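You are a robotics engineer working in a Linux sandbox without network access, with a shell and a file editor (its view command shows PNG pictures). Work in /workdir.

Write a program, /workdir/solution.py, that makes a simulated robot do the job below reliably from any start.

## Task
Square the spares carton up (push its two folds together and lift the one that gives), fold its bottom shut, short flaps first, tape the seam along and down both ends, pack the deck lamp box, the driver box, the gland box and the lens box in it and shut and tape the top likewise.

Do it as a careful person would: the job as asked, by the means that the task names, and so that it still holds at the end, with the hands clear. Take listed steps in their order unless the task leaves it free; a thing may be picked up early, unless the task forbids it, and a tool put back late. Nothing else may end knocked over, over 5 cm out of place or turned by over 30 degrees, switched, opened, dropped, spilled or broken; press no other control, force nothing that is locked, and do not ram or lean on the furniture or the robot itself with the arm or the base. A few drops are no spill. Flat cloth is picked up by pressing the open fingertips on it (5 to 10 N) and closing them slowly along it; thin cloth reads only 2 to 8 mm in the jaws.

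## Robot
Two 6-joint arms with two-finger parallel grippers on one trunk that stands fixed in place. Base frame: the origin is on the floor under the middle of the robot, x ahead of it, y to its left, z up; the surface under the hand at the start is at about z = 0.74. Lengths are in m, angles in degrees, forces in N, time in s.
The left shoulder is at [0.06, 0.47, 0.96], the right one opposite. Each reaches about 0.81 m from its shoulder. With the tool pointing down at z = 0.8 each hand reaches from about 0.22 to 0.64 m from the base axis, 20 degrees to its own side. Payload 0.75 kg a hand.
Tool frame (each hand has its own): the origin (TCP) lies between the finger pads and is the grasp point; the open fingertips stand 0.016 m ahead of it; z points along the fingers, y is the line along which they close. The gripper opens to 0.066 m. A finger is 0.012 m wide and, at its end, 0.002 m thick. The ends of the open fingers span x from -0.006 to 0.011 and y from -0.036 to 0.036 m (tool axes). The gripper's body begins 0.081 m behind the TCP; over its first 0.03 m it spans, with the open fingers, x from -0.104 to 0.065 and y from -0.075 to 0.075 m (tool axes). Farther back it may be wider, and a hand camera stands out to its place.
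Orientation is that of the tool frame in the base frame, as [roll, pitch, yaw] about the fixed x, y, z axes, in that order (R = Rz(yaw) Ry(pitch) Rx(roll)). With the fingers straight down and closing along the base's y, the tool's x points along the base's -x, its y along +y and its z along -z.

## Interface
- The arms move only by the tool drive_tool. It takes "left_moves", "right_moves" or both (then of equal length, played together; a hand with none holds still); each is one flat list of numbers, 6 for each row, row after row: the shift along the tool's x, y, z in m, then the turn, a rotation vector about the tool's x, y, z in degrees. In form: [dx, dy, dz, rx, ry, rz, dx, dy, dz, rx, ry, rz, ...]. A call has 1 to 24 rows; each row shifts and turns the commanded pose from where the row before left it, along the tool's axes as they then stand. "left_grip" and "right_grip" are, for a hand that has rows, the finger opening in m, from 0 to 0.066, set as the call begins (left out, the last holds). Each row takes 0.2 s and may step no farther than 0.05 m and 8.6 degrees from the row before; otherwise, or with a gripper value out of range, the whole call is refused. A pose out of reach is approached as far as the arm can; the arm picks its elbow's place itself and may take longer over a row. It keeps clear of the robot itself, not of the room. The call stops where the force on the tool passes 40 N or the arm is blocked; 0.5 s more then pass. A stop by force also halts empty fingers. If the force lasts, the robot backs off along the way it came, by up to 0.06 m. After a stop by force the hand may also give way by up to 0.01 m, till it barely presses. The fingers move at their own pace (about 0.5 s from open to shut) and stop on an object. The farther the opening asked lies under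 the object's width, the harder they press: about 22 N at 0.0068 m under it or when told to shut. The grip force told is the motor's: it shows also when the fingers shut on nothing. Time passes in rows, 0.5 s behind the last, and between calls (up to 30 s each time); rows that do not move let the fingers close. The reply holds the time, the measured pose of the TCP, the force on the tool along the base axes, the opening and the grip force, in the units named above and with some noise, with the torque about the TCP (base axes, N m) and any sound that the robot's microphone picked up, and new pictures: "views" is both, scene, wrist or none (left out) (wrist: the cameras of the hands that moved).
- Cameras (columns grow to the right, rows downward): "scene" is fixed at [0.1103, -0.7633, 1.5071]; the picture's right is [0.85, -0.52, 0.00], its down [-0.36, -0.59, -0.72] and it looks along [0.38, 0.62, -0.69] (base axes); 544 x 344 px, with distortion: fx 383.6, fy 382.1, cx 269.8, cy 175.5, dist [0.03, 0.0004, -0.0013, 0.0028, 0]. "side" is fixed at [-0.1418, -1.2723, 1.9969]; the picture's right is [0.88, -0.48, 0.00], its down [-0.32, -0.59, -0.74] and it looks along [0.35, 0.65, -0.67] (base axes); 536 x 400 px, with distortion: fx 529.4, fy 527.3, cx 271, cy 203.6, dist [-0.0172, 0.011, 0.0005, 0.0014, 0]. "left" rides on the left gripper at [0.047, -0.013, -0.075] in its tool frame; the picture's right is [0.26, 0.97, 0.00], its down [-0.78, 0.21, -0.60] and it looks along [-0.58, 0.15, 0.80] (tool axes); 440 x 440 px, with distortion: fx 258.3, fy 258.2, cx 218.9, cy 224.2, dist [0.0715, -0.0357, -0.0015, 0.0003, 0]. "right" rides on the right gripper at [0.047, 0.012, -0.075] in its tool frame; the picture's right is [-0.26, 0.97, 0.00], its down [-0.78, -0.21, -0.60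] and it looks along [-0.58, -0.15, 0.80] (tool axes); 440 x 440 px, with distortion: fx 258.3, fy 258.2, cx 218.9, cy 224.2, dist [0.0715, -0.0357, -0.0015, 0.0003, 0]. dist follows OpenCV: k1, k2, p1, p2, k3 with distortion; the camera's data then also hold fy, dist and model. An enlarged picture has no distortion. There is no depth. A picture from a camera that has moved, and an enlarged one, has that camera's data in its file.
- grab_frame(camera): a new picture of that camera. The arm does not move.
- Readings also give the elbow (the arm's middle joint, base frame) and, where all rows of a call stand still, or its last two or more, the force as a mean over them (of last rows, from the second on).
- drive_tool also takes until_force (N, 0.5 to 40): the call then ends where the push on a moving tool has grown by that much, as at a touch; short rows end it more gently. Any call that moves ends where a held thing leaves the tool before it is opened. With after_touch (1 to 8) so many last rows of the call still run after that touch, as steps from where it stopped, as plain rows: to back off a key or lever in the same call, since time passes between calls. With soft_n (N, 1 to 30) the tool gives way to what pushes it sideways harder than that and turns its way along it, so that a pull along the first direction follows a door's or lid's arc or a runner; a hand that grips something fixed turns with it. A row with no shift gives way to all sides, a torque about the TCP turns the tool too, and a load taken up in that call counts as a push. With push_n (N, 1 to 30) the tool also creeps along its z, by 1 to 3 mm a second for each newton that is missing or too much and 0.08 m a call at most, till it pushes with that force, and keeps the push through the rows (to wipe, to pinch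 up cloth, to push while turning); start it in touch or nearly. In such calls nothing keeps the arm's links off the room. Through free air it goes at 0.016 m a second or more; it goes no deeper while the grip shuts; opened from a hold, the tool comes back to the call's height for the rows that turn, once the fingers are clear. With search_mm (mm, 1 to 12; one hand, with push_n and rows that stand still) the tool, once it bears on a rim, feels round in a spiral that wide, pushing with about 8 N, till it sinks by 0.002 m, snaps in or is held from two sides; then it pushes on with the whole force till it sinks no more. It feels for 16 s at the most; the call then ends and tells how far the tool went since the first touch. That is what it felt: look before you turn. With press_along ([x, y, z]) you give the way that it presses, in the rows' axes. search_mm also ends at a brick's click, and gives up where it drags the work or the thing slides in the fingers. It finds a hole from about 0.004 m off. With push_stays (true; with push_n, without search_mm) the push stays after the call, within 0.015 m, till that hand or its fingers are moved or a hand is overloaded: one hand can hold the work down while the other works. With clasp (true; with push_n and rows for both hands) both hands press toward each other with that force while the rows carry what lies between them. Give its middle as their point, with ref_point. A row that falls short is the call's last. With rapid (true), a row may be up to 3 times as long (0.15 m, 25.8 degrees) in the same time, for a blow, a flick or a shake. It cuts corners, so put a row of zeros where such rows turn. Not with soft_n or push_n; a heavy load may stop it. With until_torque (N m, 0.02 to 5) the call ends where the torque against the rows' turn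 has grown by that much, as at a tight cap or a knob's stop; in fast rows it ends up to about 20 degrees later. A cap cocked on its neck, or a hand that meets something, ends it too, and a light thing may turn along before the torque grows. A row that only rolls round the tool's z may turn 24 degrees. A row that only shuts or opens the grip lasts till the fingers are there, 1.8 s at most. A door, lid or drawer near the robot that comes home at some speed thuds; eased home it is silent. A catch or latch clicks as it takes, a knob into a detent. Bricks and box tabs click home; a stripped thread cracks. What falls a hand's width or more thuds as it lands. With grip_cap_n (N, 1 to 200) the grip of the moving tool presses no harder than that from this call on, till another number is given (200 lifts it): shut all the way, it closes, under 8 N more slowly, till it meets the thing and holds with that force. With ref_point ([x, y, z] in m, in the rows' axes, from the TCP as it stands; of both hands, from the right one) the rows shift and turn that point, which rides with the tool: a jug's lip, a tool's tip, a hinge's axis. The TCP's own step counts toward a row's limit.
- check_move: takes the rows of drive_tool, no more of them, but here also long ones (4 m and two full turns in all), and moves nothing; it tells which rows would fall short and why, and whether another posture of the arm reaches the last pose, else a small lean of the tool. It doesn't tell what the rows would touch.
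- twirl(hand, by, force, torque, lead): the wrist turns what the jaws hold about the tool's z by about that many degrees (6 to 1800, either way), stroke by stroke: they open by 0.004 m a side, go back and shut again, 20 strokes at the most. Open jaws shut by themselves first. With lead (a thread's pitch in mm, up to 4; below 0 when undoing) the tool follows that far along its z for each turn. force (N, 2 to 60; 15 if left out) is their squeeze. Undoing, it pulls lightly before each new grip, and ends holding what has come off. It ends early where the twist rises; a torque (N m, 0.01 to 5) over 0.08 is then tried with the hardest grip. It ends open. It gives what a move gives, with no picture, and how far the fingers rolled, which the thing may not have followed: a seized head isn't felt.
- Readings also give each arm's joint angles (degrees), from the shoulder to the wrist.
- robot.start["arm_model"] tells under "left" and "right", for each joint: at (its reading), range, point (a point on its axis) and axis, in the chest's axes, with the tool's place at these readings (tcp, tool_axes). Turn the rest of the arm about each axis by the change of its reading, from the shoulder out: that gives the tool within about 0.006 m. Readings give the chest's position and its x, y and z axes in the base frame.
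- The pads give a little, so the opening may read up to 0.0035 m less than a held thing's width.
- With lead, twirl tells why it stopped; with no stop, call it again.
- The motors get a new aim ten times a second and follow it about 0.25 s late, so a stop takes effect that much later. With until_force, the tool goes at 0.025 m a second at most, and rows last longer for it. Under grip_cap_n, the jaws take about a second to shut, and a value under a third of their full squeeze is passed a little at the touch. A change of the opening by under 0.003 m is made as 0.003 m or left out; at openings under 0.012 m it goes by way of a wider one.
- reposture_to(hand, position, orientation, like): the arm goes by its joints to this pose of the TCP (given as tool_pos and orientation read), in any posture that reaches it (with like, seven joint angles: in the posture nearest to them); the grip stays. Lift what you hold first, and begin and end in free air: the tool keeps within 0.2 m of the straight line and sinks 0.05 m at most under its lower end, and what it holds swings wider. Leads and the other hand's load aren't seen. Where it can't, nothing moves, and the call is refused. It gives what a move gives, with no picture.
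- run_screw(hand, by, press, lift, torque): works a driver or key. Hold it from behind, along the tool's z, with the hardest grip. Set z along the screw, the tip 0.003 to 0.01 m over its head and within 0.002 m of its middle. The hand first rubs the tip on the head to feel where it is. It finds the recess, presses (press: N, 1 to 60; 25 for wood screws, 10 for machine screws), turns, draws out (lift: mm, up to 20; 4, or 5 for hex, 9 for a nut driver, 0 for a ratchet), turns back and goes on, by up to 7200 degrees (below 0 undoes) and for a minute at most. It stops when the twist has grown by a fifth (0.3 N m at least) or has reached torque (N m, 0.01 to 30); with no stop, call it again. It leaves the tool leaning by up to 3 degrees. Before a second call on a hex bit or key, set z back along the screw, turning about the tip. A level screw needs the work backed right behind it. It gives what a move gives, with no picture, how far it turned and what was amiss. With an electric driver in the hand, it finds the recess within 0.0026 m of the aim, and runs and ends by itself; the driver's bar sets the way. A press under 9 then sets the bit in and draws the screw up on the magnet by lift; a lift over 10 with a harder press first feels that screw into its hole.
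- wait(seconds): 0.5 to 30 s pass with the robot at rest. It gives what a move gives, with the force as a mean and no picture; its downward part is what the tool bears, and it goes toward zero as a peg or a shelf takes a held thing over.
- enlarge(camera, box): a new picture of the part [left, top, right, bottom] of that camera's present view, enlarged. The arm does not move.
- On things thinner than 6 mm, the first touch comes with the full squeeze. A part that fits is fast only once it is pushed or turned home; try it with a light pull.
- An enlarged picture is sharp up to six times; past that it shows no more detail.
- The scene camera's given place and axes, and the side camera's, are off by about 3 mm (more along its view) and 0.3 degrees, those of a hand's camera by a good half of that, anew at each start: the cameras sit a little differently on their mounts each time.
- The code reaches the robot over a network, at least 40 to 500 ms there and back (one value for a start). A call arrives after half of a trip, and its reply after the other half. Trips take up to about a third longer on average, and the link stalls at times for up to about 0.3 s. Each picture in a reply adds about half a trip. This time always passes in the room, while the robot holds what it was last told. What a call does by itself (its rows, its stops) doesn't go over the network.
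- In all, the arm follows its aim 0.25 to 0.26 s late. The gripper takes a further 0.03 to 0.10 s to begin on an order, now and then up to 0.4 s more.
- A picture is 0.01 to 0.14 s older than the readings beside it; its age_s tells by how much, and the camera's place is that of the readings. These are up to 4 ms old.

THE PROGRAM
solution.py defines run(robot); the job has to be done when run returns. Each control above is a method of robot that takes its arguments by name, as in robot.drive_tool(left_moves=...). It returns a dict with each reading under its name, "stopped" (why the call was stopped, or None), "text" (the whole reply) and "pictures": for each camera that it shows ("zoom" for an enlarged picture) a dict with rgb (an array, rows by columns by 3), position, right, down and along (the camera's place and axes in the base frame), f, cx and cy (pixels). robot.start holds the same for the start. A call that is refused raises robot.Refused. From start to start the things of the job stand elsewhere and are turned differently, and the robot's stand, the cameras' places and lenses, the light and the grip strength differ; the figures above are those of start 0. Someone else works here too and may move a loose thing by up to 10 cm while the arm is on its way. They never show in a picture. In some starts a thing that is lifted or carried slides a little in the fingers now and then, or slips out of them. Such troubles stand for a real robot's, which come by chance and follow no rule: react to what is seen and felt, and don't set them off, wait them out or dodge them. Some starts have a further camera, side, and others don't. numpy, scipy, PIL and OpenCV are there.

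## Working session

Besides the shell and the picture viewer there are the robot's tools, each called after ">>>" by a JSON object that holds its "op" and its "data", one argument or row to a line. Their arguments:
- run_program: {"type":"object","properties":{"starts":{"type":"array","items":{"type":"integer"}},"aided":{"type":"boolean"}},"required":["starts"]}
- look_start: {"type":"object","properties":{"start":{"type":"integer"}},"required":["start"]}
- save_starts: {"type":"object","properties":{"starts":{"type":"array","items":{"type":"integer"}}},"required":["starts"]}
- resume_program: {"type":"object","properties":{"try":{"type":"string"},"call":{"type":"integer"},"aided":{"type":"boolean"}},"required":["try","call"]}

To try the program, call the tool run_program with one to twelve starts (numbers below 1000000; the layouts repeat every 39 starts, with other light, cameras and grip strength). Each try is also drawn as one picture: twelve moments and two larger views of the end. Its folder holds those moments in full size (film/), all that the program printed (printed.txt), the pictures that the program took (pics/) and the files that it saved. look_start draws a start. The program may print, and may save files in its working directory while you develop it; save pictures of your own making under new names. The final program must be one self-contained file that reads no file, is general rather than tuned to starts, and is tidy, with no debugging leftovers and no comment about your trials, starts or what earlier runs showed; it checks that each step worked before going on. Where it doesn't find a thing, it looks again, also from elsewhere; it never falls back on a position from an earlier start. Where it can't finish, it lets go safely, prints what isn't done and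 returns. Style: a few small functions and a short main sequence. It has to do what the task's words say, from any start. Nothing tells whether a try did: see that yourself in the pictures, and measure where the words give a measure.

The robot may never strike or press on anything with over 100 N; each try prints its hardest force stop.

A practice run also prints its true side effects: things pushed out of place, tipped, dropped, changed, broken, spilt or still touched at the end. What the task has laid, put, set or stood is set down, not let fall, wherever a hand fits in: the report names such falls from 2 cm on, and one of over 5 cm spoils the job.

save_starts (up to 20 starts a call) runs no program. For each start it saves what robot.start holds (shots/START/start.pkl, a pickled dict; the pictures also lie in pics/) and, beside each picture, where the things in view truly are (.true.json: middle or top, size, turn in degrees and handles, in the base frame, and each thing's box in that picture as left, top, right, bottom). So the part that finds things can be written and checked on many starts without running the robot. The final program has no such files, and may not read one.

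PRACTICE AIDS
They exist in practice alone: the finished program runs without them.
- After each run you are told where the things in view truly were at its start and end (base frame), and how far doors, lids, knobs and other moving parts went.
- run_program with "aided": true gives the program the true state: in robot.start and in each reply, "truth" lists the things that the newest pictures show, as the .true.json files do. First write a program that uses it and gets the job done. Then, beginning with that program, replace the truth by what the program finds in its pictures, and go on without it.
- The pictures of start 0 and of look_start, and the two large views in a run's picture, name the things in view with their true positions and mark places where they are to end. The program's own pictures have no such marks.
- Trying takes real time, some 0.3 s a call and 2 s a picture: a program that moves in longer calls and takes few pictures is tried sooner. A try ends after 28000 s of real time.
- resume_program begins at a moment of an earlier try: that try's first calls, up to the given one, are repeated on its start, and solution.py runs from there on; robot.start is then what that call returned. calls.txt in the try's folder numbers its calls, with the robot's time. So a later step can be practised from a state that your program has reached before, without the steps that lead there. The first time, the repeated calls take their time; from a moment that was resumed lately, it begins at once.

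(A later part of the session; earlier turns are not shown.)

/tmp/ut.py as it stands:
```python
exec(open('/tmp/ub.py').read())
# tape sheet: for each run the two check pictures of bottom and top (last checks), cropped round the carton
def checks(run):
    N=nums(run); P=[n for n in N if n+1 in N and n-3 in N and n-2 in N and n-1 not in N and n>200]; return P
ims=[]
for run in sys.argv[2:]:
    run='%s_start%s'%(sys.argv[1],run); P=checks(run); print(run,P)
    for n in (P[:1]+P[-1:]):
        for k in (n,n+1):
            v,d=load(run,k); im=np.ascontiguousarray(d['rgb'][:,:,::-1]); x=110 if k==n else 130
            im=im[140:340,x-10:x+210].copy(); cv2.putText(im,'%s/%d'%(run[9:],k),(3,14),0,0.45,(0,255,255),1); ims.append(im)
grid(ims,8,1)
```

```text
truly, parts that move: spares carton back wall turns from 90 (shut) to 0 (open) degrees: 178 at the start, 45 to 178 on the way, 92.3 at the end; spares carton back bottom flap turns from 90 (shut) to 0 (open) degrees: 0 at the start, 0 to 90.4 on the way, 90 at the end; spares carton right bottom flap turns from 90 (shut) to 0 (open) degrees: -0 at the start, -9.8 to 152.4 on the way, 89.7 at the end; spares carton back top flap turns from 90 (shut) to 0 (open) degrees: 0 at the start, -0.3 to 90.3 on the way, 90 at the end; spares carton front bottom flap turns from 90 (shut) to 0 (open) degrees: 0 at the start, 0 to 90.3 on the way, 90 at the end; spares carton left wall turns from 90 (shut) to 0 (open) degrees: 2 at the start, 2 to 135 on the way, 87.7 at the end; spares carton left bottom flap turns from 90 (shut) to 0 (open) degrees: 0 at the start, -9.8 to 146.8 on the way, 89.7 at the end; spares carton front top flap turns from 90 (shut) to 0 (open) degrees: 0 at the start, 0 to 90.3 on the way, 90.3 at the end
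Broke off: the fingers missed the driver box.
Done: squaring the carton up.
Done: shutting its bottom.
Done: taping its bottom.
Done: packing the boxes.
Done: shutting its top.
Done: taping its top.

start 1095: the program ran to its end; ended at 938 s after 538 calls; force stops 0; side effects: none; picture: runs/100_start1095/film.png
truly, at the start (base frame, m): spares carton middle [0.326, -0.15, 0.742], turned -110.0 degrees; deck lamp box middle [0.342, 0.136, 0.761], turned -125.0 degrees; spares carton inside top [0.284, -0.135, 0.818], turned -110.0 degrees; driver box middle [0.29, 0.246, 0.755], turned -64.0 degrees; gland box middle [0.298, 0.038, 0.756], turned 63.0 degrees; lens box middle [0.494, 0.1, 0.753], turned 69.0 degrees; spares carton left bottom flap middle [0.258, -0.088, 0.748], turned to 0.0 degrees (shut 90.0, open 0.0); spares carton left wall middle [0.338, -0.117, 0.748], turned to 2.0 degrees (shut 90.0, open 0.0); spares carton front bottom flap middle [0.243, -0.119, 0.742], turned to 0.0 degrees (shut 90.0, open 0.0); spares carton left top flap middle [0.418, -0.146, 0.748], turned to 0.0 degrees (shut 90.0, open 0.0); spares carton front top flap middle [0.41, -0.18, 0.742], turned to 0.0 degrees (shut 90.0, open 0.0); spares carton back wall middle [0.275, -0.291, 0.751], turned to 178.0 degrees (shut 90.0, open 0.0); spares carton back bottom flap middle [0.191, -0.26, 0.751], turned to 0.0 degrees (shut 90.0, open 0.0); spares carton back top flap middle [0.358, -0.321, 0.751], turned to 0.0 degrees (shut 90.0, open 0.0); spares carton right wall middle [0.263, -0.324, 0.744], turned to 2.0 degrees (shut 90.0, open 0.0); spares carton right top flap middle [0.343, -0.353, 0.744], turned to -0.0 degrees (shut 90.0, open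 0.0)
truly, at the end (base frame, m): spares carton middle [0.388, -0.109, 0.792], turned -62.0 degrees; deck lamp box middle [0.273, -0.149, 0.767], turned 29.0 degrees; spares carton inside top [0.32, -0.145, 0.748], turned -62.0 degrees; driver box middle [0.378, -0.213, 0.762], turned 28.0 degrees; gland box middle [0.331, -0.109, 0.762], turned 119.0 degrees; lens box middle [0.35, -0.164, 0.759], turned -151.0 degrees; spares carton left top flap middle [0.287, -0.082, 0.838], turned to 92.1 degrees (shut 90.0, open 0.0); spares carton right top flap middle [0.355, -0.213, 0.839], turned to 90.6 degrees (shut 90.0, open 0.0); spares carton left wall middle [0.268, -0.049, 0.792], turned to 88.0 degrees (shut 90.0, open 0.0); spares carton right wall middle [0.374, -0.246, 0.792], turned to 88.0 degrees (shut 90.0, open 0.0); red tape gun middle [0.465, -0.515, 0.769], turned 5.0 degrees; spares carton back top flap middle [0.288, -0.168, 0.843], turned to 90.0 degrees (shut 90.0, open 0.0); spares carton front top flap middle [0.354, -0.127, 0.843], turned to 90.4 degrees (shut 90.0, open 0.0); spares carton left bottom flap middle [0.287, -0.082, 0.745], turned to 89.7 degrees (shut 90.0, open 0.0); spares carton back wall middle [0.254, -0.186, 0.792], turned to 92.0 degrees (shut 90.0, open 0.0); spares carton front bottom flap middle [0.354, -0.127, 0.742], turned to 90.0 degrees (shut 90.0, open 0.0)
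truly, parts that move: spares carton left bottom flap turns from 90 (shut) to 0 (open) degrees: 0 at the start, -10.2 to 152.7 on the way, 89.7 at the end; spares carton left wall turns from 90 (shut) to 0 (open) degrees: 2 at the start, 2 to 135 on the way, 88 at the end; spares carton front bottom flap turns from 90 (shut) to 0 (open) degrees: 0 at the start, 0 to 90.4 on the way, 90 at the end; spares carton left top flap turns from 90 (shut) to 0 (open) degrees: 0 at the start, -10.5 to 152.4 on the way, 92.1 at the end; spares carton front top flap turns from 90 (shut) to 0 (open) degrees: 0 at the start, -0.3 to 90.4 on the way, 90.4 at the end; spares carton back wall turns from 90 (shut) to 0 (open) degrees: 178 at the start, 45 to 178 on the way, 92 at the end; spares carton back bottom flap turns from 90 (shut) to 0 (open) degrees: 0 at the start, 0 to 90.4 on the way, 90 at the end; spares carton back top flap turns from 90 (shut) to 0 (open) degrees: 0 at the start, 0 to 90.4 on the way, 90 at the end
Done: squaring the carton up.
Done: shutting its bottom.
Done: taping its bottom.
Done: packing the boxes.
Done: shutting its top.
Done: taping its top.

start 1096: the program ran to its end; ended at 1070 s after 611 calls; force stops 0; side effects: none; picture: runs/100_start1096/film.png
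truly, at the start (base frame, m): spares carton middle [0.341, -0.141, 0.742], turned -110.0 degrees; deck lamp box middle [0.239, 0.1, 0.761], turned -5.0 degrees; spares carton inside top [0.299, -0.126, 0.818], turned -110.0 degrees; driver box middle [0.339, 0.1, 0.755], turned 49.0 degrees; gland box middle [0.426, 0.211, 0.756], turned -165.0 degrees; lens box middle [0.514, 0.025, 0.753], turned 22.0 degrees; spares carton back top flap middle [0.372, -0.313, 0.751], turned to 0.0 degrees (shut 90.0, open 0.0); spares carton right top flap middle [0.357, -0.344, 0.744], turned to -0.0 degrees (shut 90.0, open 0.0); spares carton front top flap middle [0.425, -0.172, 0.742], turned to 0.0 degrees (shut 90.0, open 0.0); spares carton back wall middle [0.289, -0.282, 0.751], turned to 178.0 degrees (shut 90.0, open 0.0); spares carton left top flap middle [0.433, -0.138, 0.748], turned to 0.0 degrees (shut 90.0, open 0.0); spares carton left bottom flap middle [0.274, -0.079, 0.748], turned to 0.0 degrees (shut 90.0, open 0.0); spares carton right wall middle [0.277, -0.315, 0.744], turned to 2.0 degrees (shut 90.0, open 0.0); spares carton left wall middle [0.353, -0.108, 0.748], turned to 2.0 degrees (shut 90.0, open 0.0); spares carton front bottom flap middle [0.258, -0.11, 0.742], turned to 0.0 degrees (shut 90.0, open 0.0); spares carton back bottom flap middle [0.206, -0.251, 0.751], turned to 0.0 degrees (shut 90.0, open 0.0)
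truly, at the end (base frame, m): spares carton middle [0.391, -0.124, 0.792], turned -60.0 degrees; deck lamp box middle [0.275, -0.168, 0.767], turned -58.0 degrees; spares carton inside top [0.324, -0.163, 0.748], turned -60.0 degrees; driver box middle [0.389, -0.227, 0.762], turned -149.0 degrees; gland box middle [0.334, -0.124, 0.762], turned -59.0 degrees; lens box middle [0.358, -0.181, 0.759], turned 31.0 degrees; spares carton left top flap middle [0.29, -0.101, 0.838], turned to 91.5 degrees (shut 90.0, open 0.0); spares carton right top flap middle [0.361, -0.23, 0.839], turned to 90.3 degrees (shut 90.0, open 0.0); spares carton left wall middle [0.269, -0.069, 0.792], turned to 87.6 degrees (shut 90.0, open 0.0); spares carton right wall middle [0.382, -0.262, 0.792], turned to 87.6 degrees (shut 90.0, open 0.0); red tape gun middle [0.419, -0.559, 0.769], turned 13.0 degrees; spares carton back top flap middle [0.294, -0.187, 0.843], turned to 90.0 degrees (shut 90.0, open 0.0); spares carton front top flap middle [0.358, -0.143, 0.843], turned to 90.3 degrees (shut 90.0, open 0.0); spares carton left bottom flap middle [0.29, -0.101, 0.745], turned to 89.7 degrees (shut 90.0, open 0.0); spares carton back wall middle [0.261, -0.206, 0.792], turned to 92.4 degrees (shut 90.0, open 0.0); spares carton back bottom flap middle [0.294, -0.187, 0.742], turned to 90.0 degrees (shut 90.0, open 0.0)
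truly, parts that move: spares carton back top flap turns from 90 (shut) to 0 (open) degrees: 0 at the start, -0.2 to 90.3 on the way, 90 at the end; spares carton right top flap turns from 90 (shut) to 0 (open) degrees: -0 at the start, -10.8 to 143.6 on the way, 90.3 at the end; spares carton front top flap turns from 90 (shut) to 0 (open) degrees: 0 at the start, 0 to 90.4 on the way, 90.3 at the end; spares carton back wall turns from 90 (shut) to 0 (open) degrees: 178 at the start, 45 to 178 on the way, 92.4 at the end; spares carton left top flap turns from 90 (shut) to 0 (open) degrees: 0 at the start, -10.3 to 151.7 on the way, 91.5 at the end; spares carton left bottom flap turns from 90 (shut) to 0 (open) degrees: 0 at the start, -9.9 to 146.9 on the way, 89.7 at the end; spares carton right wall turns from 90 (shut) to 0 (open) degrees: 2 at the start, 2 to 135 on the way, 87.6 at the end; spares carton left wall turns from 90 (shut) to 0 (open) degrees: 2 at the start, 2 to 135 on the way, 87.6 at the end
Broke off: the fingers missed the gland box.
Done: squaring the carton up.
Done: shutting its bottom.
Done: taping its bottom.
Broke off: a move was cut short (stopped in row 6 (left hand): the held thing left the tool; the commanded pose is now the measured one).
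Done: packing the boxes.
Done: shutting its top.
Broke off: a move was cut short (stopped in row 6 (right hand): the held thing left the tool; the commanded pose is now the measured one).
Done: taping its top.

start 1097: the program ran to its end; ended at 2179 s after 1135 calls; force stops 0; side effects: none; picture: runs/100_start1097/film.png
truly, at the start (base frame, m): spares carton middle [0.369, -0.319, 0.742], turned -101.0 degrees; deck lamp box middle [0.478, -0.049, 0.761], turned -92.0 degrees; spares carton inside top [0.325, -0.31, 0.818], turned -101.0 degrees; driver box middle [0.442, -0.151, 0.755], turned -166.0 degrees; gland box middle [0.44, 0.108, 0.756], turned -46.0 degrees; lens box middle [0.565, 0.036, 0.753], turned 77.0 degrees; spares carton left bottom flap middle [0.293, -0.267, 0.748], turned to 0.0 degrees (shut 90.0, open 0.0); spares carton left wall middle [0.376, -0.284, 0.748], turned to 2.0 degrees (shut 90.0, open 0.0); spares carton front bottom flap middle [0.282, -0.301, 0.742], turned to 0.0 degrees (shut 90.0, open 0.0); spares carton left top flap middle [0.459, -0.301, 0.748], turned to 0.0 degrees (shut 90.0, open 0.0); spares carton back bottom flap middle [0.252, -0.448, 0.751], turned to 0.0 degrees (shut 90.0, open 0.0); spares carton back wall middle [0.339, -0.466, 0.751], turned to 178.0 degrees (shut 90.0, open 0.0); spares carton front top flap middle [0.456, -0.336, 0.742], turned to 0.0 degrees (shut 90.0, open 0.0); spares carton right bottom flap middle [0.249, -0.483, 0.744], turned to -0.0 degrees (shut 90.0, open 0.0); spares carton right wall middle [0.332, -0.5, 0.744], turned to 2.0 degrees (shut 90.0, open 0.0); spares carton back top flap middle [0.426, -0.483, 0.751], turned to 0.0 degrees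 (shut 90.0, open 0.0)
truly, at the end (base frame, m): spares carton middle [0.391, -0.11, 0.792], turned -60.0 degrees; deck lamp box middle [0.281, -0.149, 0.767], turned 32.0 degrees; spares carton inside top [0.325, -0.148, 0.748], turned -60.0 degrees; driver box middle [0.391, -0.212, 0.762], turned -149.0 degrees; gland box middle [0.341, -0.109, 0.762], turned -60.0 degrees; lens box middle [0.361, -0.164, 0.759], turned -150.0 degrees; spares carton left top flap middle [0.291, -0.086, 0.838], turned to 91.7 degrees (shut 90.0, open 0.0); spares carton front top flap middle [0.358, -0.129, 0.843], turned to 90.3 degrees (shut 90.0, open 0.0); spares carton back top flap middle [0.294, -0.173, 0.843], turned to 90.0 degrees (shut 90.0, open 0.0); spares carton left wall middle [0.271, -0.054, 0.792], turned to 87.6 degrees (shut 90.0, open 0.0); red tape gun middle [0.39, -0.727, 0.769], turned 20.0 degrees; spares carton right top flap middle [0.361, -0.215, 0.839], turned to 90.3 degrees (shut 90.0, open 0.0); spares carton left bottom flap middle [0.291, -0.086, 0.745], turned to 89.7 degrees (shut 90.0, open 0.0); spares carton back wall middle [0.261, -0.191, 0.792], turned to 92.4 degrees (shut 90.0, open 0.0); spares carton front bottom flap middle [0.358, -0.129, 0.742], turned to 90.0 degrees (shut 90.0, open 0.0); spares carton right wall middle [0.382, -0.248, 0.792], turned to 87.6 degrees (shut 90.0, open 0.0)
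truly, parts that move: spares carton left bottom flap turns from 90 (shut) to 0 (open) degrees: 0 at the start, -11.5 to 146.5 on the way, 89.7 at the end; spares carton left wall turns from 90 (shut) to 0 (open) degrees: 2 at the start, 2 to 135 on the way, 87.6 at the end; spares carton front bottom flap turns from 90 (shut) to 0 (open) degrees: 0 at the start, 0 to 90.3 on the way, 90 at the end; spares carton left top flap turns from 90 (shut) to 0 (open) degrees: 0 at the start, -11.2 to 152 on the way, 91.7 at the end; spares carton back bottom flap turns from 90 (shut) to 0 (open) degrees: 0 at the start, 0 to 90.4 on the way, 90 at the end; spares carton back wall turns from 90 (shut) to 0 (open) degrees: 178 at the start, 45 to 178 on the way, 92.4 at the end; spares carton front top flap turns from 90 (shut) to 0 (open) degrees: 0 at the start, 0 to 90.4 on the way, 90.3 at the end; spares carton right bottom flap turns from 90 (shut) to 0 (open) degrees: -0 at the start, -10.8 to 153.7 on the way, 89.7 at the end
Done: squaring the carton up.
Done: shutting its bottom.
Done: taping its bottom.
Broke off: a move was cut short (stopped in row 7 (left hand): the held thing left the tool; the commanded pose is now the measured one).
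Done: packing the boxes.
Done: shutting its top.
Broke off: a thing is no longer where it was seen.
Broke off: a thing is no longer where it was seen.
Broke off: a thing is no longer where it was seen.
Broke off: a thing is no longer where it was seen.
Broke off: a thing is no longer where it was seen.
Broke off: a thing is no longer where it was seen.
Broke off: a thing is no longer where it was seen.
Broke off: a thing is no longer where it was seen.
Broke off: a thing is no longer where it was seen.
Gave up: the tape gun couldn't be put back. Not done: taping its top.

start 1098: the program ran to its end; ended at 996 s after 574 calls; force stops 1, the hardest at 40 N; side effects: none; picture: runs/100_start1098/film.png
truly, at the start (base frame, m): spares carton middle [0.38, -0.175, 0.742], turned -90.0 degrees; deck lamp box middle [0.443, -0.001, 0.761], turned 144.0 degrees; spares carton inside top [0.335, -0.175, 0.818], turned -90.0 degrees; driver box middle [0.422, 0.196, 0.755], turned -140.0 degrees; gland box middle [0.288, 0.141, 0.756], turned 118.0 degrees; lens box middle [0.574, -0.011, 0.753], turned -84.0 degrees; spares carton left wall middle [0.38, -0.14, 0.748], turned to 2.0 degrees (shut 90.0, open 0.0); spares carton left bottom flap middle [0.295, -0.14, 0.748], turned to 0.0 degrees (shut 90.0, open 0.0); spares carton front bottom flap middle [0.291, -0.175, 0.742], turned to 0.0 degrees (shut 90.0, open 0.0); spares carton left top flap middle [0.465, -0.14, 0.748], turned to 0.0 degrees (shut 90.0, open 0.0); spares carton back wall middle [0.38, -0.325, 0.751], turned to 178.0 degrees (shut 90.0, open 0.0); spares carton front top flap middle [0.469, -0.175, 0.742], turned to 0.0 degrees (shut 90.0, open 0.0); spares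 carton back bottom flap middle [0.291, -0.325, 0.751], turned to 0.0 degrees (shut 90.0, open 0.0); spares carton back top flap middle [0.469, -0.325, 0.751], turned to 0.0 degrees (shut 90.0, open 0.0); spares carton right wall middle [0.38, -0.36, 0.744], turned to 2.0 degrees (shut 90.0, open 0.0); spares carton right bottom flap middle [0.295, -0.36, 0.744], turned to -0.0 degrees (shut 90.0, open 0.0)
truly, at the end (base frame, m): spares carton middle [0.399, -0.109, 0.792], turned -63.0 degrees; deck lamp box middle [0.289, -0.146, 0.767], turned -62.0 degrees; spares carton inside top [0.331, -0.145, 0.748], turned -63.0 degrees; driver box middle [0.396, -0.21, 0.762], turned -152.0 degrees; gland box middle [0.345, -0.106, 0.762], turned 118.0 degrees; lens box middle [0.366, -0.163, 0.759], turned 29.0 degrees; spares carton left top flap middle [0.3, -0.081, 0.838], turned to 92.4 degrees (shut 90.0, open 0.0); spares carton right top flap middle [0.365, -0.213, 0.839], turned to 90.6 degrees (shut 90.0, open 0.0); spares carton left wall middle [0.281, -0.048, 0.792], turned to 87.8 degrees (shut 90.0, open 0.0); spares carton right wall middle [0.384, -0.246, 0.792], turned to 87.8 degrees (shut 90.0, open 0.0); spares carton front top flap middle [0.365, -0.127, 0.843], turned to 90.4 degrees (shut 90.0, open 0.0); spares carton back top flap middle [0.299, -0.167, 0.843], turned to 90.0 degrees (shut 90.0, open 0.0); red tape gun middle [0.395, -0.585, 0.769], turned 5.0 degrees; spares carton left bottom flap middle [0.3, -0.081, 0.745], turned to 89.7 degrees (shut 90.0, open 0.0); spares carton back wall middle [0.266, -0.185, 0.792], turned to 92.2 degrees (shut 90.0, open 0.0); spares carton front bottom flap middle [0.365, -0.127, 0.742], turned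 to 90.0 degrees (shut 90.0, open 0.0)
truly, parts that move: spares carton left wall turns from 90 (shut) to 0 (open) degrees: 2 at the start, 2 to 135 on the way, 87.8 at the end; spares carton left bottom flap turns from 90 (shut) to 0 (open) degrees: 0 at the start, -10.5 to 146.9 on the way, 89.7 at the end; spares carton front bottom flap turns from 90 (shut) to 0 (open) degrees: 0 at the start, 0 to 90.4 on the way, 90 at the end; spares carton left top flap turns from 90 (shut) to 0 (open) degrees: 0 at the start, -10.5 to 153.1 on the way, 92.4 at the end; spares carton back wall turns from 90 (shut) to 0 (open) degrees: 178 at the start, 45 to 178 on the way, 92.2 at the end; spares carton front top flap turns from 90 (shut) to 0 (open) degrees: 0 at the start, -0.1 to 90.4 on the way, 90.4 at the end; spares carton back bottom flap turns from 90 (shut) to 0 (open) degrees: 0 at the start, 0 to 90.4 on the way, 90 at the end; spares carton back top flap turns from 90 (shut) to 0 (open) degrees: 0 at the start, -0.2 to 90.3 on the way, 90 at the end
Broke off: the fingers missed the driver box.
Done: squaring the carton up.
Done: shutting its bottom.
Broke off: a move was cut short (stopped in row 1 (right hand): the force on the tool passed its limit at 40 N (the readings are from after the stop); the commanded pose is now the measured one).
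Done: taping its bottom.
Done: packing the boxes.
Done: shutting its top.
Done: taping its top.

start 1099: the program ran to its end; ended at 1076 s after 656 calls; force stops 0; side effects: none; picture: runs/100_start1099/film.png
truly, at the start (base frame, m): spares carton middle [0.497, -0.298, 0.742], turned -75.0 degrees; deck lamp box middle [0.387, -0.071, 0.761], turned -25.0 degrees; spares carton inside top [0.454, -0.309, 0.818], turned -75.0 degrees; driver box middle [0.601, 0.068, 0.755], turned 116.0 degrees; gland box middle [0.497, 0.003, 0.756], turned -151.0 degrees; lens box middle [0.612, -0.073, 0.753], turned -120.0 degrees; spares carton left bottom flap middle [0.406, -0.286, 0.748], turned to 0.0 degrees (shut 90.0, open 0.0); spares carton front bottom flap middle [0.411, -0.321, 0.742], turned to 0.0 degrees (shut 90.0, open 0.0); spares carton left wall middle [0.488, -0.264, 0.748], turned to 2.0 degrees (shut 90.0, open 0.0); spares carton back bottom flap middle [0.45, -0.466, 0.751], turned to 0.0 degrees (shut 90.0, open 0.0); spares carton back wall middle [0.536, -0.443, 0.751], turned to 178.0 degrees (shut 90.0, open 0.0); spares carton left top flap middle [0.57, -0.242, 0.748], turned to 0.0 degrees (shut 90.0, open 0.0); spares carton front top flap middle [0.583, -0.275, 0.742], turned to 0.0 degrees (shut 90.0, open 0.0); spares carton back top flap middle [0.621, -0.42, 0.751], turned to 0.0 degrees (shut 90.0, open 0.0)
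truly, at the end (base frame, m): spares carton middle [0.415, -0.1, 0.792], turned -60.0 degrees; deck lamp box middle [0.303, -0.145, 0.767], turned 121.0 degrees; spares carton inside top [0.348, -0.138, 0.748], turned -60.0 degrees; driver box middle [0.407, -0.208, 0.762], turned -148.0 degrees; gland box middle [0.357, -0.105, 0.762], turned -61.0 degrees; lens box middle [0.378, -0.159, 0.759], turned 30.0 degrees; spares carton left top flap middle [0.314, -0.076, 0.839], turned to 90.0 degrees (shut 90.0, open 0.0); spares carton right top flap middle [0.385, -0.206, 0.839], turned to 90.0 degrees (shut 90.0, open 0.0); spares carton left wall middle [0.294, -0.044, 0.792], turned to 87.7 degrees (shut 90.0, open 0.0); spares carton right wall middle [0.405, -0.238, 0.792], turned to 87.7 degrees (shut 90.0, open 0.0); spares carton back top flap middle [0.317, -0.162, 0.843], turned to 90.0 degrees (shut 90.0, open 0.0); spares carton front top flap middle [0.382, -0.119, 0.843], turned to 90.3 degrees (shut 90.0, open 0.0); spares carton left bottom flap middle [0.314, -0.076, 0.745], turned to 89.7 degrees (shut 90.0, open 0.0); spares carton back wall middle [0.284, -0.181, 0.792], turned to 92.3 degrees (shut 90.0, open 0.0); spares carton back bottom flap middle [0.317, -0.162, 0.742], turned to 90.0 degrees (shut 90.0, open 0.0); spares carton front bottom flap middle [0.382, -0.119, 0.742], turned to 90.0 degrees (shut 90.0, open 0.0)
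truly, parts that move: spares carton left bottom flap turns from 90 (shut) to 0 (open) degrees: 0 at the start, -10.3 to 146.7 on the way, 89.7 at the end; spares carton front bottom flap turns from 90 (shut) to 0 (open) degrees: 0 at the start, 0 to 90.3 on the way, 90 at the end; spares carton left wall turns from 90 (shut) to 0 (open) degrees: 2 at the start, 2 to 135 on the way, 87.7 at the end; spares carton back bottom flap turns from 90 (shut) to 0 (open) degrees: 0 at the start, 0 to 90.4 on the way, 90 at the end; spares carton back wall turns from 90 (shut) to 0 (open) degrees: 178 at the start, 45 to 178 on the way, 92.3 at the end; spares carton left top flap turns from 90 (shut) to 0 (open) degrees: 0 at the start, -10.7 to 152.4 on the way, 90 at the end; spares carton front top flap turns from 90 (shut) to 0 (open) degrees: 0 at the start, 0 to 90.3 on the way, 90.3 at the end; spares carton back top flap turns from 90 (shut) to 0 (open) degrees: 0 at the start, -0.2 to 90.3 on the way, 90 at the end
Done: squaring the carton up.
Done: shutting its bottom.
Done: taping its bottom.
Done: packing the boxes.
Done: shutting its top.
Done: taping its top.

start 1100: the program ran to its end; ended at 1231 s after 666 calls; force stops 0; side effects: none; picture: runs/100_start1100/film.png
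truly, at the start (base frame, m): spares carton middle [0.359, -0.234, 0.742], turned -80.0 degrees; deck lamp box middle [0.308, -0.06, 0.761], turned 63.0 degrees; spares carton inside top [0.315, -0.242, 0.818], turned -80.0 degrees; driver box middle [0.352, 0.079, 0.755], turned 83.0 degrees; gland box middle [0.272, 0.139, 0.756], turned 100.0 degrees; lens box middle [0.503, 0.08, 0.753], turned 14.0 degrees; spares carton back bottom flap middle [0.299, -0.397, 0.751], turned to 0.0 degrees (shut 90.0, open 0.0); spares carton back wall middle [0.386, -0.381, 0.751], turned to 178.0 degrees (shut 90.0, open 0.0); spares carton right bottom flap middle [0.309, -0.431, 0.744], turned to -0.0 degrees (shut 90.0, open 0.0); spares carton front bottom flap middle [0.272, -0.249, 0.742], turned to 0.0 degrees (shut 90.0, open 0.0); spares carton right wall middle [0.392, -0.416, 0.744], turned to 2.0 degrees (shut 90.0, open 0.0); spares carton left bottom flap middle [0.269, -0.214, 0.748], turned to 0.0 degrees (shut 90.0, open 0.0); spares carton left wall middle [0.353, -0.199, 0.748], turned to 2.0 degrees (shut 90.0, open 0.0); spares carton back top flap middle [0.473, -0.365, 0.751], turned to 0.0 degrees (shut 90.0, open 0.0); spares carton front top flap middle [0.447, -0.218, 0.742], turned to 0.0 degrees (shut 90.0, open 0.0); spares carton left top flap middle [0.437, -0.184, 0.748], turned to 0.0 degrees (shut 90.0, open 0.0)
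truly, at the end (base frame, m): spares carton middle [0.383, -0.112, 0.792], turned -63.0 degrees; deck lamp box middle [0.268, -0.148, 0.767], turned -151.0 degrees; spares carton inside top [0.314, -0.146, 0.748], turned -63.0 degrees; driver box middle [0.372, -0.217, 0.762], turned -151.0 degrees; gland box middle [0.327, -0.11, 0.762], turned 118.0 degrees; lens box middle [0.347, -0.165, 0.759], turned 28.0 degrees; spares carton left top flap middle [0.284, -0.083, 0.838], turned to 91.7 degrees (shut 90.0, open 0.0); spares carton right top flap middle [0.348, -0.215, 0.839], turned to 90.3 degrees (shut 90.0, open 0.0); spares carton left wall middle [0.265, -0.049, 0.792], turned to 87.8 degrees (shut 90.0, open 0.0); spares carton right wall middle [0.366, -0.249, 0.792], turned to 87.8 degrees (shut 90.0, open 0.0); spares carton front top flap middle [0.349, -0.129, 0.843], turned to 90.3 degrees (shut 90.0, open 0.0); spares carton back top flap middle [0.282, -0.169, 0.843], turned to 90.0 degrees (shut 90.0, open 0.0); red tape gun middle [0.399, -0.584, 0.769], turned 29.0 degrees; spares carton left bottom flap middle [0.284, -0.083, 0.745], turned to 89.7 degrees (shut 90.0, open 0.0); spares carton right bottom flap middle [0.348, -0.215, 0.745], turned to 89.7 degrees (shut 90.0, open 0.0); spares carton back wall middle [0.248, -0.186, 0.792], turned to 92.2 degrees (shut 90.0, open 0.0)
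truly, parts that move: spares carton back bottom flap turns from 90 (shut) to 0 (open) degrees: 0 at the start, 0 to 90.4 on the way, 90 at the end; spares carton back wall turns from 90 (shut) to 0 (open) degrees: 178 at the start, 45 to 178 on the way, 92.2 at the end; spares carton right bottom flap turns from 90 (shut) to 0 (open) degrees: -0 at the start, -12.4 to 153.7 on the way, 89.7 at the end; spares carton front bottom flap turns from 90 (shut) to 0 (open) degrees: 0 at the start, 0 to 90.3 on the way, 90 at the end; spares carton right wall turns from 90 (shut) to 0 (open) degrees: 2 at the start, 2 to 135 on the way, 87.8 at the end; spares carton left bottom flap turns from 90 (shut) to 0 (open) degrees: 0 at the start, -11.8 to 146.9 on the way, 89.7 at the end; spares carton left wall turns from 90 (shut) to 0 (open) degrees: 2 at the start, 2 to 135 on the way, 87.8 at the end; spares carton back top flap turns from 90 (shut) to 0 (open) degrees: 0 at the start, -0.7 to 90.3 on the way, 90 at the end
Broke off: a move was cut short (stopped in row 5 (left hand): the held thing left the tool; the commanded pose is now the measured one).
Broke off: the fingers missed the deck lamp box.
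Done: squaring the carton up.
Done: shutting its bottom.
Broke off: a move was cut short (stopped (right hand): the held thing left the tool; the commanded pose is now the measured one).
Done: taping its bottom.
Done: packing the boxes.
Done: shutting its top.
Broke off: a move was cut short (stopped in row 5 (right hand): the held thing left the tool; the commanded pose is now the measured one).
Done: taping its top.

start 1101: the program ran to its end; ended at 1070 s after 568 calls; force stops 0; side effects: none; picture: runs/100_start1101/film.png
truly, at the start (base frame, m): spares carton middle [0.317, -0.207, 0.742], turned -78.0 degrees; deck lamp box middle [0.46, 0.006, 0.761], turned -98.0 degrees; spares carton inside top [0.273, -0.217, 0.818], turned -78.0 degrees; driver box middle [0.599, 0.103, 0.755], turned -34.0 degrees; gland box middle [0.374, 0.185, 0.756], turned 172.0 degrees; lens box middle [0.307, -0.018, 0.753], turned -149.0 degrees; spares carton back wall middle [0.349, -0.354, 0.751], turned to 178.0 degrees (shut 90.0, open 0.0); spares carton back top flap middle [0.436, -0.335, 0.751], turned to 0.0 degrees (shut 90.0, open 0.0); spares carton right wall middle [0.357, -0.388, 0.744], turned to 2.0 degrees (shut 90.0, open 0.0); spares carton left wall middle [0.309, -0.173, 0.748], turned to 2.0 degrees (shut 90.0, open 0.0); spares carton front top flap middle [0.404, -0.188, 0.742], turned to 0.0 degrees (shut 90.0, open 0.0); spares carton back bottom flap middle [0.262, -0.373, 0.751], turned to 0.0 degrees (shut 90.0, open 0.0); spares carton left top flap middle [0.392, -0.155, 0.748], turned to 0.0 degrees (shut 90.0, open 0.0); spares carton right top flap middle [0.44, -0.37, 0.744], turned to -0.0 degrees (shut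 90.0, open 0.0); spares carton front bottom flap middle [0.23, -0.227, 0.742], turned to 0.0 degrees (shut 90.0, open 0.0); spares carton right bottom flap middle [0.274, -0.406, 0.744], turned to -0.0 degrees (shut 90.0, open 0.0)
truly, at the end (base frame, m): spares carton middle [0.385, -0.111, 0.792], turned -63.0 degrees; deck lamp box middle [0.266, -0.149, 0.767], turned 28.0 degrees; spares carton inside top [0.316, -0.145, 0.748], turned -63.0 degrees; driver box middle [0.378, -0.214, 0.762], turned 29.0 degrees; gland box middle [0.335, -0.109, 0.762], turned -63.0 degrees; lens box middle [0.353, -0.163, 0.759], turned 27.0 degrees; spares carton right top flap middle [0.35, -0.215, 0.839], turned to 90.3 degrees (shut 90.0, open 0.0); spares carton left top flap middle [0.286, -0.082, 0.838], turned to 91.7 degrees (shut 90.0, open 0.0); spares carton right wall middle [0.368, -0.248, 0.792], turned to 87.5 degrees (shut 90.0, open 0.0); spares carton left wall middle [0.267, -0.048, 0.792], turned to 87.5 degrees (shut 90.0, open 0.0); spares carton back top flap middle [0.285, -0.168, 0.843], turned to 90.0 degrees (shut 90.0, open 0.0); spares carton front top flap middle [0.351, -0.128, 0.843], turned to 90.3 degrees (shut 90.0, open 0.0); spares carton back wall middle [0.251, -0.186, 0.792], turned to 92.5 degrees (shut 90.0, open 0.0); spares carton left bottom flap middle [0.286, -0.082, 0.745], turned to 89.7 degrees (shut 90.0, open 0.0); leaflet middle [0.682, -0.334, 0.873], turned -85.0 degrees; spares carton back bottom flap middle [0.285, -0.168, 0.742], turned to 90.0 degrees (shut 90.0, open 0.0)
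truly, parts that move: spares carton back wall turns from 90 (shut) to 0 (open) degrees: 178 at the start, 45 to 178 on the way, 92.5 at the end; spares carton back top flap turns from 90 (shut) to 0 (open) degrees: 0 at the start, -0.1 to 90.4 on the way, 90 at the end; spares carton right wall turns from 90 (shut) to 0 (open) degrees: 2 at the start, 2 to 135 on the way, 87.5 at the end; spares carton left wall turns from 90 (shut) to 0 (open) degrees: 2 at the start, 2 to 135 on the way, 87.5 at the end; spares carton front top flap turns from 90 (shut) to 0 (open) degrees: 0 at the start, -0.5 to 90.3 on the way, 90.3 at the end; spares carton back bottom flap turns from 90 (shut) to 0 (open) degrees: 0 at the start, 0 to 90.3 on the way, 90 at the end; spares carton left top flap turns from 90 (shut) to 0 (open) degrees: 0 at the start, -11.9 to 151.8 on the way, 91.7 at the end; spares carton right top flap turns from 90 (shut) to 0 (open) degrees: -0 at the start, -11 to 143.9 on the way, 90.3 at the end
Done: squaring the carton up.
Done: shutting its bottom.
Done: taping its bottom.
Done: packing the boxes.
Done: shutting its top.
Done: taping its top.

start 1102: the program ran to its end; ended at 1103 s after 613 calls; force stops 0; side effects: lens box was let fall 2 cm into its place; picture: runs/100_start1102/film.png
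truly, at the start (base frame, m): spares carton middle [0.38, -0.175, 0.742], turned -90.0 degrees; deck lamp box middle [0.283, 0.039, 0.761], turned -50.0 degrees; spares carton inside top [0.335, -0.175, 0.818], turned -90.0 degrees; driver box middle [0.468, 0.174, 0.755], turned -34.0 degrees; gland box middle [0.332, 0.234, 0.756], turned 122.0 degrees; lens box middle [0.59, 0.064, 0.753], turned 79.0 degrees; spares carton back wall middle [0.38, -0.325, 0.751], turned to 178.0 degrees (shut 90.0, open 0.0); spares carton back bottom flap middle [0.291, -0.325, 0.751], turned to 0.0 degrees (shut 90.0, open 0.0); spares carton back top flap middle [0.469, -0.325, 0.751], turned to 0.0 degrees (shut 90.0, open 0.0); spares carton front bottom flap middle [0.291, -0.175, 0.742], turned to 0.0 degrees (shut 90.0, open 0.0); spares carton left wall middle [0.38, -0.14, 0.748], turned to 2.0 degrees (shut 90.0, open 0.0); spares carton right top flap middle [0.465, -0.36, 0.744], turned to -0.0 degrees (shut 90.0, open 0.0); spares carton left bottom flap middle [0.295, -0.14, 0.748], turned to 0.0 degrees (shut 90.0, open 0.0); spares carton front top flap middle [0.469, -0.175, 0.742], turned to 0.0 degrees (shut 90.0, open 0.0); spares carton left top flap middle [0.465, -0.14, 0.748], turned to 0.0 degrees (shut 90.0, open 0.0); red tape gun middle [0.404, -0.586, 0.769], turned 10.0 degrees
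truly, at the end (base frame, m): spares carton middle [0.41, -0.119, 0.792], turned -59.0 degrees; deck lamp box middle [0.301, -0.167, 0.767], turned 120.0 degrees; spares carton inside top [0.344, -0.158, 0.748], turned -59.0 degrees; driver box middle [0.406, -0.223, 0.762], turned 30.0 degrees; gland box middle [0.353, -0.135, 0.762], turned 121.0 degrees; lens box middle [0.377, -0.18, 0.76], turned -148.0 degrees; spares carton left top flap middle [0.31, -0.097, 0.838], turned to 91.9 degrees (shut 90.0, open 0.0); spares carton right top flap middle [0.382, -0.225, 0.839], turned to 90.4 degrees (shut 90.0, open 0.0); spares carton left wall middle [0.289, -0.065, 0.792], turned to 87.5 degrees (shut 90.0, open 0.0); spares carton right wall middle [0.403, -0.257, 0.792], turned to 87.5 degrees (shut 90.0, open 0.0); spares carton front top flap middle [0.377, -0.139, 0.843], turned to 90.4 degrees (shut 90.0, open 0.0); spares carton back top flap middle [0.314, -0.184, 0.843], turned to 90.0 degrees (shut 90.0, open 0.0); red tape gun middle [0.403, -0.595, 0.769], turned 9.0 degrees; spares carton left bottom flap middle [0.31, -0.097, 0.745], turned to 89.7 degrees (shut 90.0, open 0.0); spares carton back wall middle [0.281, -0.203, 0.792], turned to 92.5 degrees (shut 90.0, open 0.0); spares carton front bottom flap middle [0.377, -0.139, 0.742], turned to 90.0 degrees (shut 90.0, open 0.0)
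truly, parts that move: spares carton back wall turns from 90 (shut) to 0 (open) degrees: 178 at the start, 45 to 178 on the way, 92.5 at the end; spares carton back bottom flap turns from 90 (shut) to 0 (open) degrees: 0 at the start, 0 to 90.4 on the way, 90 at the end; spares carton back top flap turns from 90 (shut) to 0 (open) degrees: 0 at the start, 0 to 90.4 on the way, 90 at the end; spares carton front bottom flap turns from 90 (shut) to 0 (open) degrees: 0 at the start, 0 to 90.3 on the way, 90 at the end; spares carton left wall turns from 90 (shut) to 0 (open) degrees: 2 at the start, 2 to 135 on the way, 87.5 at the end; spares carton right top flap turns from 90 (shut) to 0 (open) degrees: -0 at the start, -11.3 to 143.6 on the way, 90.4 at the end; spares carton left bottom flap turns from 90 (shut) to 0 (open) degrees: 0 at the start, -9.6 to 147.3 on the way, 89.7 at the end; spares carton front top flap turns from 90 (shut) to 0 (open) degrees: 0 at the start, -1 to 90.4 on the way, 90.4 at the end
Done: squaring the carton up.
Done: shutting its bottom.
Broke off: a move was cut short (stopped (right hand): the held thing left the tool; the commanded pose is now the measured one).
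Done: taping its bottom.
Done: packing the boxes.
Done: shutting its top.
Done: taping its top.

start 1103: the program ran to its end; ended at 956 s after 567 calls; force stops 0; side effects: none; picture: runs/100_start1103/film.png
truly, at the start (base frame, m): spares carton middle [0.42, -0.181, 0.742], turned -110.0 degrees; deck lamp box middle [0.335, 0.071, 0.761], turned 134.0 degrees; spares carton inside top [0.379, -0.166, 0.818], turned -110.0 degrees; driver box middle [0.437, 0.016, 0.755], turned -5.0 degrees; gland box middle [0.544, 0.1, 0.756], turned -177.0 degrees; lens box middle [0.515, 0.191, 0.753], turned 163.0 degrees; spares carton back bottom flap middle [0.285, -0.291, 0.751], turned to 0.0 degrees (shut 90.0, open 0.0); spares carton back wall middle [0.369, -0.322, 0.751], turned to 178.0 degrees (shut 90.0, open 0.0); spares carton front bottom flap middle [0.337, -0.151, 0.742], turned to 0.0 degrees (shut 90.0, open 0.0); spares carton left bottom flap middle [0.353, -0.119, 0.748], turned to 0.0 degrees (shut 90.0, open 0.0); spares carton left wall middle [0.433, -0.148, 0.748], turned to 2.0 degrees (shut 90.0, open 0.0); spares carton right bottom flap middle [0.277, -0.326, 0.744], turned to -0.0 degrees (shut 90.0, open 0.0); spares carton right wall middle [0.356, -0.355, 0.744], turned to 2.0 degrees (shut 90.0, open 0.0); spares carton back top flap middle [0.452, -0.353, 0.751], turned to 0.0 degrees (shut 90.0, open 0.0); spares carton front top flap middle [0.504, -0.212, 0.742], turned to 0.0 degrees (shut 90.0, open 0.0); spares carton left top flap middle [0.512, -0.178, 0.748], turned to 0.0 degrees (shut 90.0, open 0.0)
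truly, at the end (base frame, m): spares carton middle [0.433, -0.102, 0.792], turned -60.0 degrees; deck lamp box middle [0.323, -0.153, 0.766], turned -58.0 degrees; spares carton inside top [0.366, -0.141, 0.748], turned -60.0 degrees; driver box middle [0.427, -0.206, 0.762], turned 29.0 degrees; gland box middle [0.367, -0.109, 0.762], turned -58.0 degrees; lens box middle [0.402, -0.16, 0.76], turned -144.0 degrees; spares carton left top flap middle [0.332, -0.079, 0.838], turned to 91.0 degrees (shut 90.0, open 0.0); spares carton right top flap middle [0.404, -0.208, 0.839], turned to 90.2 degrees (shut 90.0, open 0.0); spares carton left wall middle [0.312, -0.047, 0.792], turned to 87.5 degrees (shut 90.0, open 0.0); spares carton right wall middle [0.424, -0.24, 0.792], turned to 87.5 degrees (shut 90.0, open 0.0); red tape gun middle [0.525, -0.5, 0.769], turned 24.0 degrees; spares carton back top flap middle [0.336, -0.165, 0.843], turned to 90.0 degrees (shut 90.0, open 0.0); spares carton front top flap middle [0.4, -0.121, 0.843], turned to 90.3 degrees (shut 90.0, open 0.0); spares carton left bottom flap middle [0.332, -0.079, 0.745], turned to 89.7 degrees (shut 90.0, open 0.0); spares carton right bottom flap middle [0.404, -0.208, 0.745], turned to 89.7 degrees (shut 90.0, open 0.0); spares carton back wall middle [0.303, -0.185, 0.792], turned to 92.5 degrees (shut 90.0, open 0.0)
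truly, parts that move: spares carton back bottom flap turns from 90 (shut) to 0 (open) degrees: 0 at the start, 0 to 90.3 on the way, 90 at the end; spares carton back wall turns from 90 (shut) to 0 (open) degrees: 178 at the start, 45 to 178 on the way, 92.5 at the end; spares carton front bottom flap turns from 90 (shut) to 0 (open) degrees: 0 at the start, 0 to 90.3 on the way, 90 at the end; spares carton left bottom flap turns from 90 (shut) to 0 (open) degrees: 0 at the start, -9.2 to 147.2 on the way, 89.7 at the end; spares carton left wall turns from 90 (shut) to 0 (open) degrees: 2 at the start, 2 to 135 on the way, 87.5 at the end; spares carton right bottom flap turns from 90 (shut) to 0 (open) degrees: -0 at the start, -10.1 to 148.8 on the way, 89.7 at the end; spares carton right wall turns from 90 (shut) to 0 (open) degrees: 2 at the start, 2 to 135 on the way, 87.5 at the end; spares carton back top flap turns from 90 (shut) to 0 (open) degrees: 0 at the start, 0 to 90.3 on the way, 90 at the end
Done: squaring the carton up.
Done: shutting its bottom.
Done: taping its bottom.
Done: packing the boxes.
Done: shutting its top.
Done: taping its top.
```

```bash
cd /workdir; python3 /tmp/ut.py 100 1092 1093 1094 1095 1096 1097 1098 1099 1100 1101 1102 1103; cat /tmp/ub.py; cat /tmp/ua.py
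```

```text
100_start1092 [381, 680, 852]
100_start1093 [384, 663]
100_start1094 [385, 659]
100_start1095 [316, 592]
100_start1096 []
100_start1097 [450]
100_start1098 [357, 630]
100_start1099 [430, 712]
100_start1100 [348, 428, 725]
100_start1101 [625]
100_start1102 [302, 387, 671]
100_start1103 [341]
exec(open('/tmp/ua.py').read().split('if __name')[0])
import pickle,os
MOUNT={'left':np.column_stack([(0.26,0.97,0),(-0.78,0.21,-0.60),(-0.58,0.15,0.80)]),'right':np.column_stack([(-0.26,0.97,0),(-0.78,-0.21,-0.60),(-0.58,-0.15,0.80)])}
MOUNT={h:Rotation.from_matrix(m).as_matrix() for h,m in MOUNT.items()}
class Run:
    def __init__(s,run):
        s.run=run; s.N=nums(run); s.casts={h:[] for h in HANDS}; s.err=None; f='/tmp/cal_%s.pkl'%run
        views=[s.view(n) for n in s.N[:13]]
        if os.path.exists(f): s.err=pickle.load(open(f,'rb')); return
        place=spot_flat(views[:1]); good=[v for v in views[1:] if loose_fit(v,place)>0.85]
        l,r,place,ag=arm_errors(good,place); s.err={'left':l,'right':r}; pickle.dump(s.err,open(f,'wb')); print('cal',place,ag.sum(),l,r)
    def view(s,n):
        v,d=load(s.run,n); h=v.hand; R=v.axes@MOUNT[h].T; R=Rotation.from_matrix(R).as_matrix(); p=v.eye-R@vec(0.047,0.012*MIRROR[h],-0.075)
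        v=View(d,h,best_posture(h,[(p,R)])[1],s.casts[h]); v.d=d
        if s.err: v.correct(s.err[h])
        return v
    def see(s,n,*exp):
        global views_from_both_sides
        s.vs=[s.view(n),s.view(n+1)]
        views_from_both_sides=lambda rig,t:[s.vs]
        return see_carton(None,*exp)
    def show(s,c): return np.hstack([draw(v,v.d,c.model()) for v in s.vs])
def tell(c): return '%d %s %.1f sh%.1f %s'%(c.stance,np.round(c.place[:2]*1e3),c.az,c.shear,np.round(c.flaps))
def grid(ims,cols,sc):
    ims=ims+[ims[0]*0]*(-len(ims)%cols)
    cv2.imwrite('/workdir/pics/t.png',cv2.resize(np.vstack([np.hstack(ims[i:i+cols]) for i in range(0,len(ims),cols)]),None,fx=sc,fy=sc,interpolation=cv2.INTER_AREA))
import sys,json,glob
for f in ('core','sight','survey','things','find','steps','job'): exec(open('/workdir/dev/%s.py'%f).read())
np.set_printoptions(precision=3,suppress=True,linewidth=170)
def load(run,n):
    f=glob.glob('/workdir/runs/%s/pics/%03d_*.json'%(run,n))[0]; d=json.load(open(f)); d['rgb']=cv2.imread(f[:-4]+'png')[:,:,::-1]
    return View(d,f[:-5].split('_')[-1],None,[]),d
def nums(run): return sorted(int(f.split('/')[-1][:3]) for f in glob.glob('/workdir/runs/%s/pics/*.json'%run) if f.split('/')[-1][:3]!='000')
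def draw(v,d,panels,col=(0,255,0),im=None):
    im=d["rgb"][:,:,::-1].copy() if im is None else im
    for p in panels:
        u,w=v.pixels(p); cv2.polylines(im,[np.column_stack([u,w]).round().astype(np.int32)],True,col,1,cv2.LINE_AA)
    return im
def sheet(run,ns,cols=4,sc=0.7):
    ims=[]
    for n in ns:
        im=np.ascontiguousarray(load(run,n)[1]['rgb'][:,:,::-1]); im=cv2.resize(im,None,fx=sc,fy=sc); cv2.putText(im,str(n),(3,14),0,0.5,(0,255,255),1); ims.append(im)
    ims+=[ims[0]*0]*(-len(ims)%cols)
    cv2.imwrite('/workdir/pics/t.png',np.vstack([np.hstack(ims[i:i+cols]) for i in range(0,len(ims),cols)]))
if __name__=='__main__':
    run=sys.argv[1]; N=nums(run); ns=eval(sys.argv[2]); print(ns); sheet(run,ns,*[eval(a) for a in sys.argv[3:]])
```

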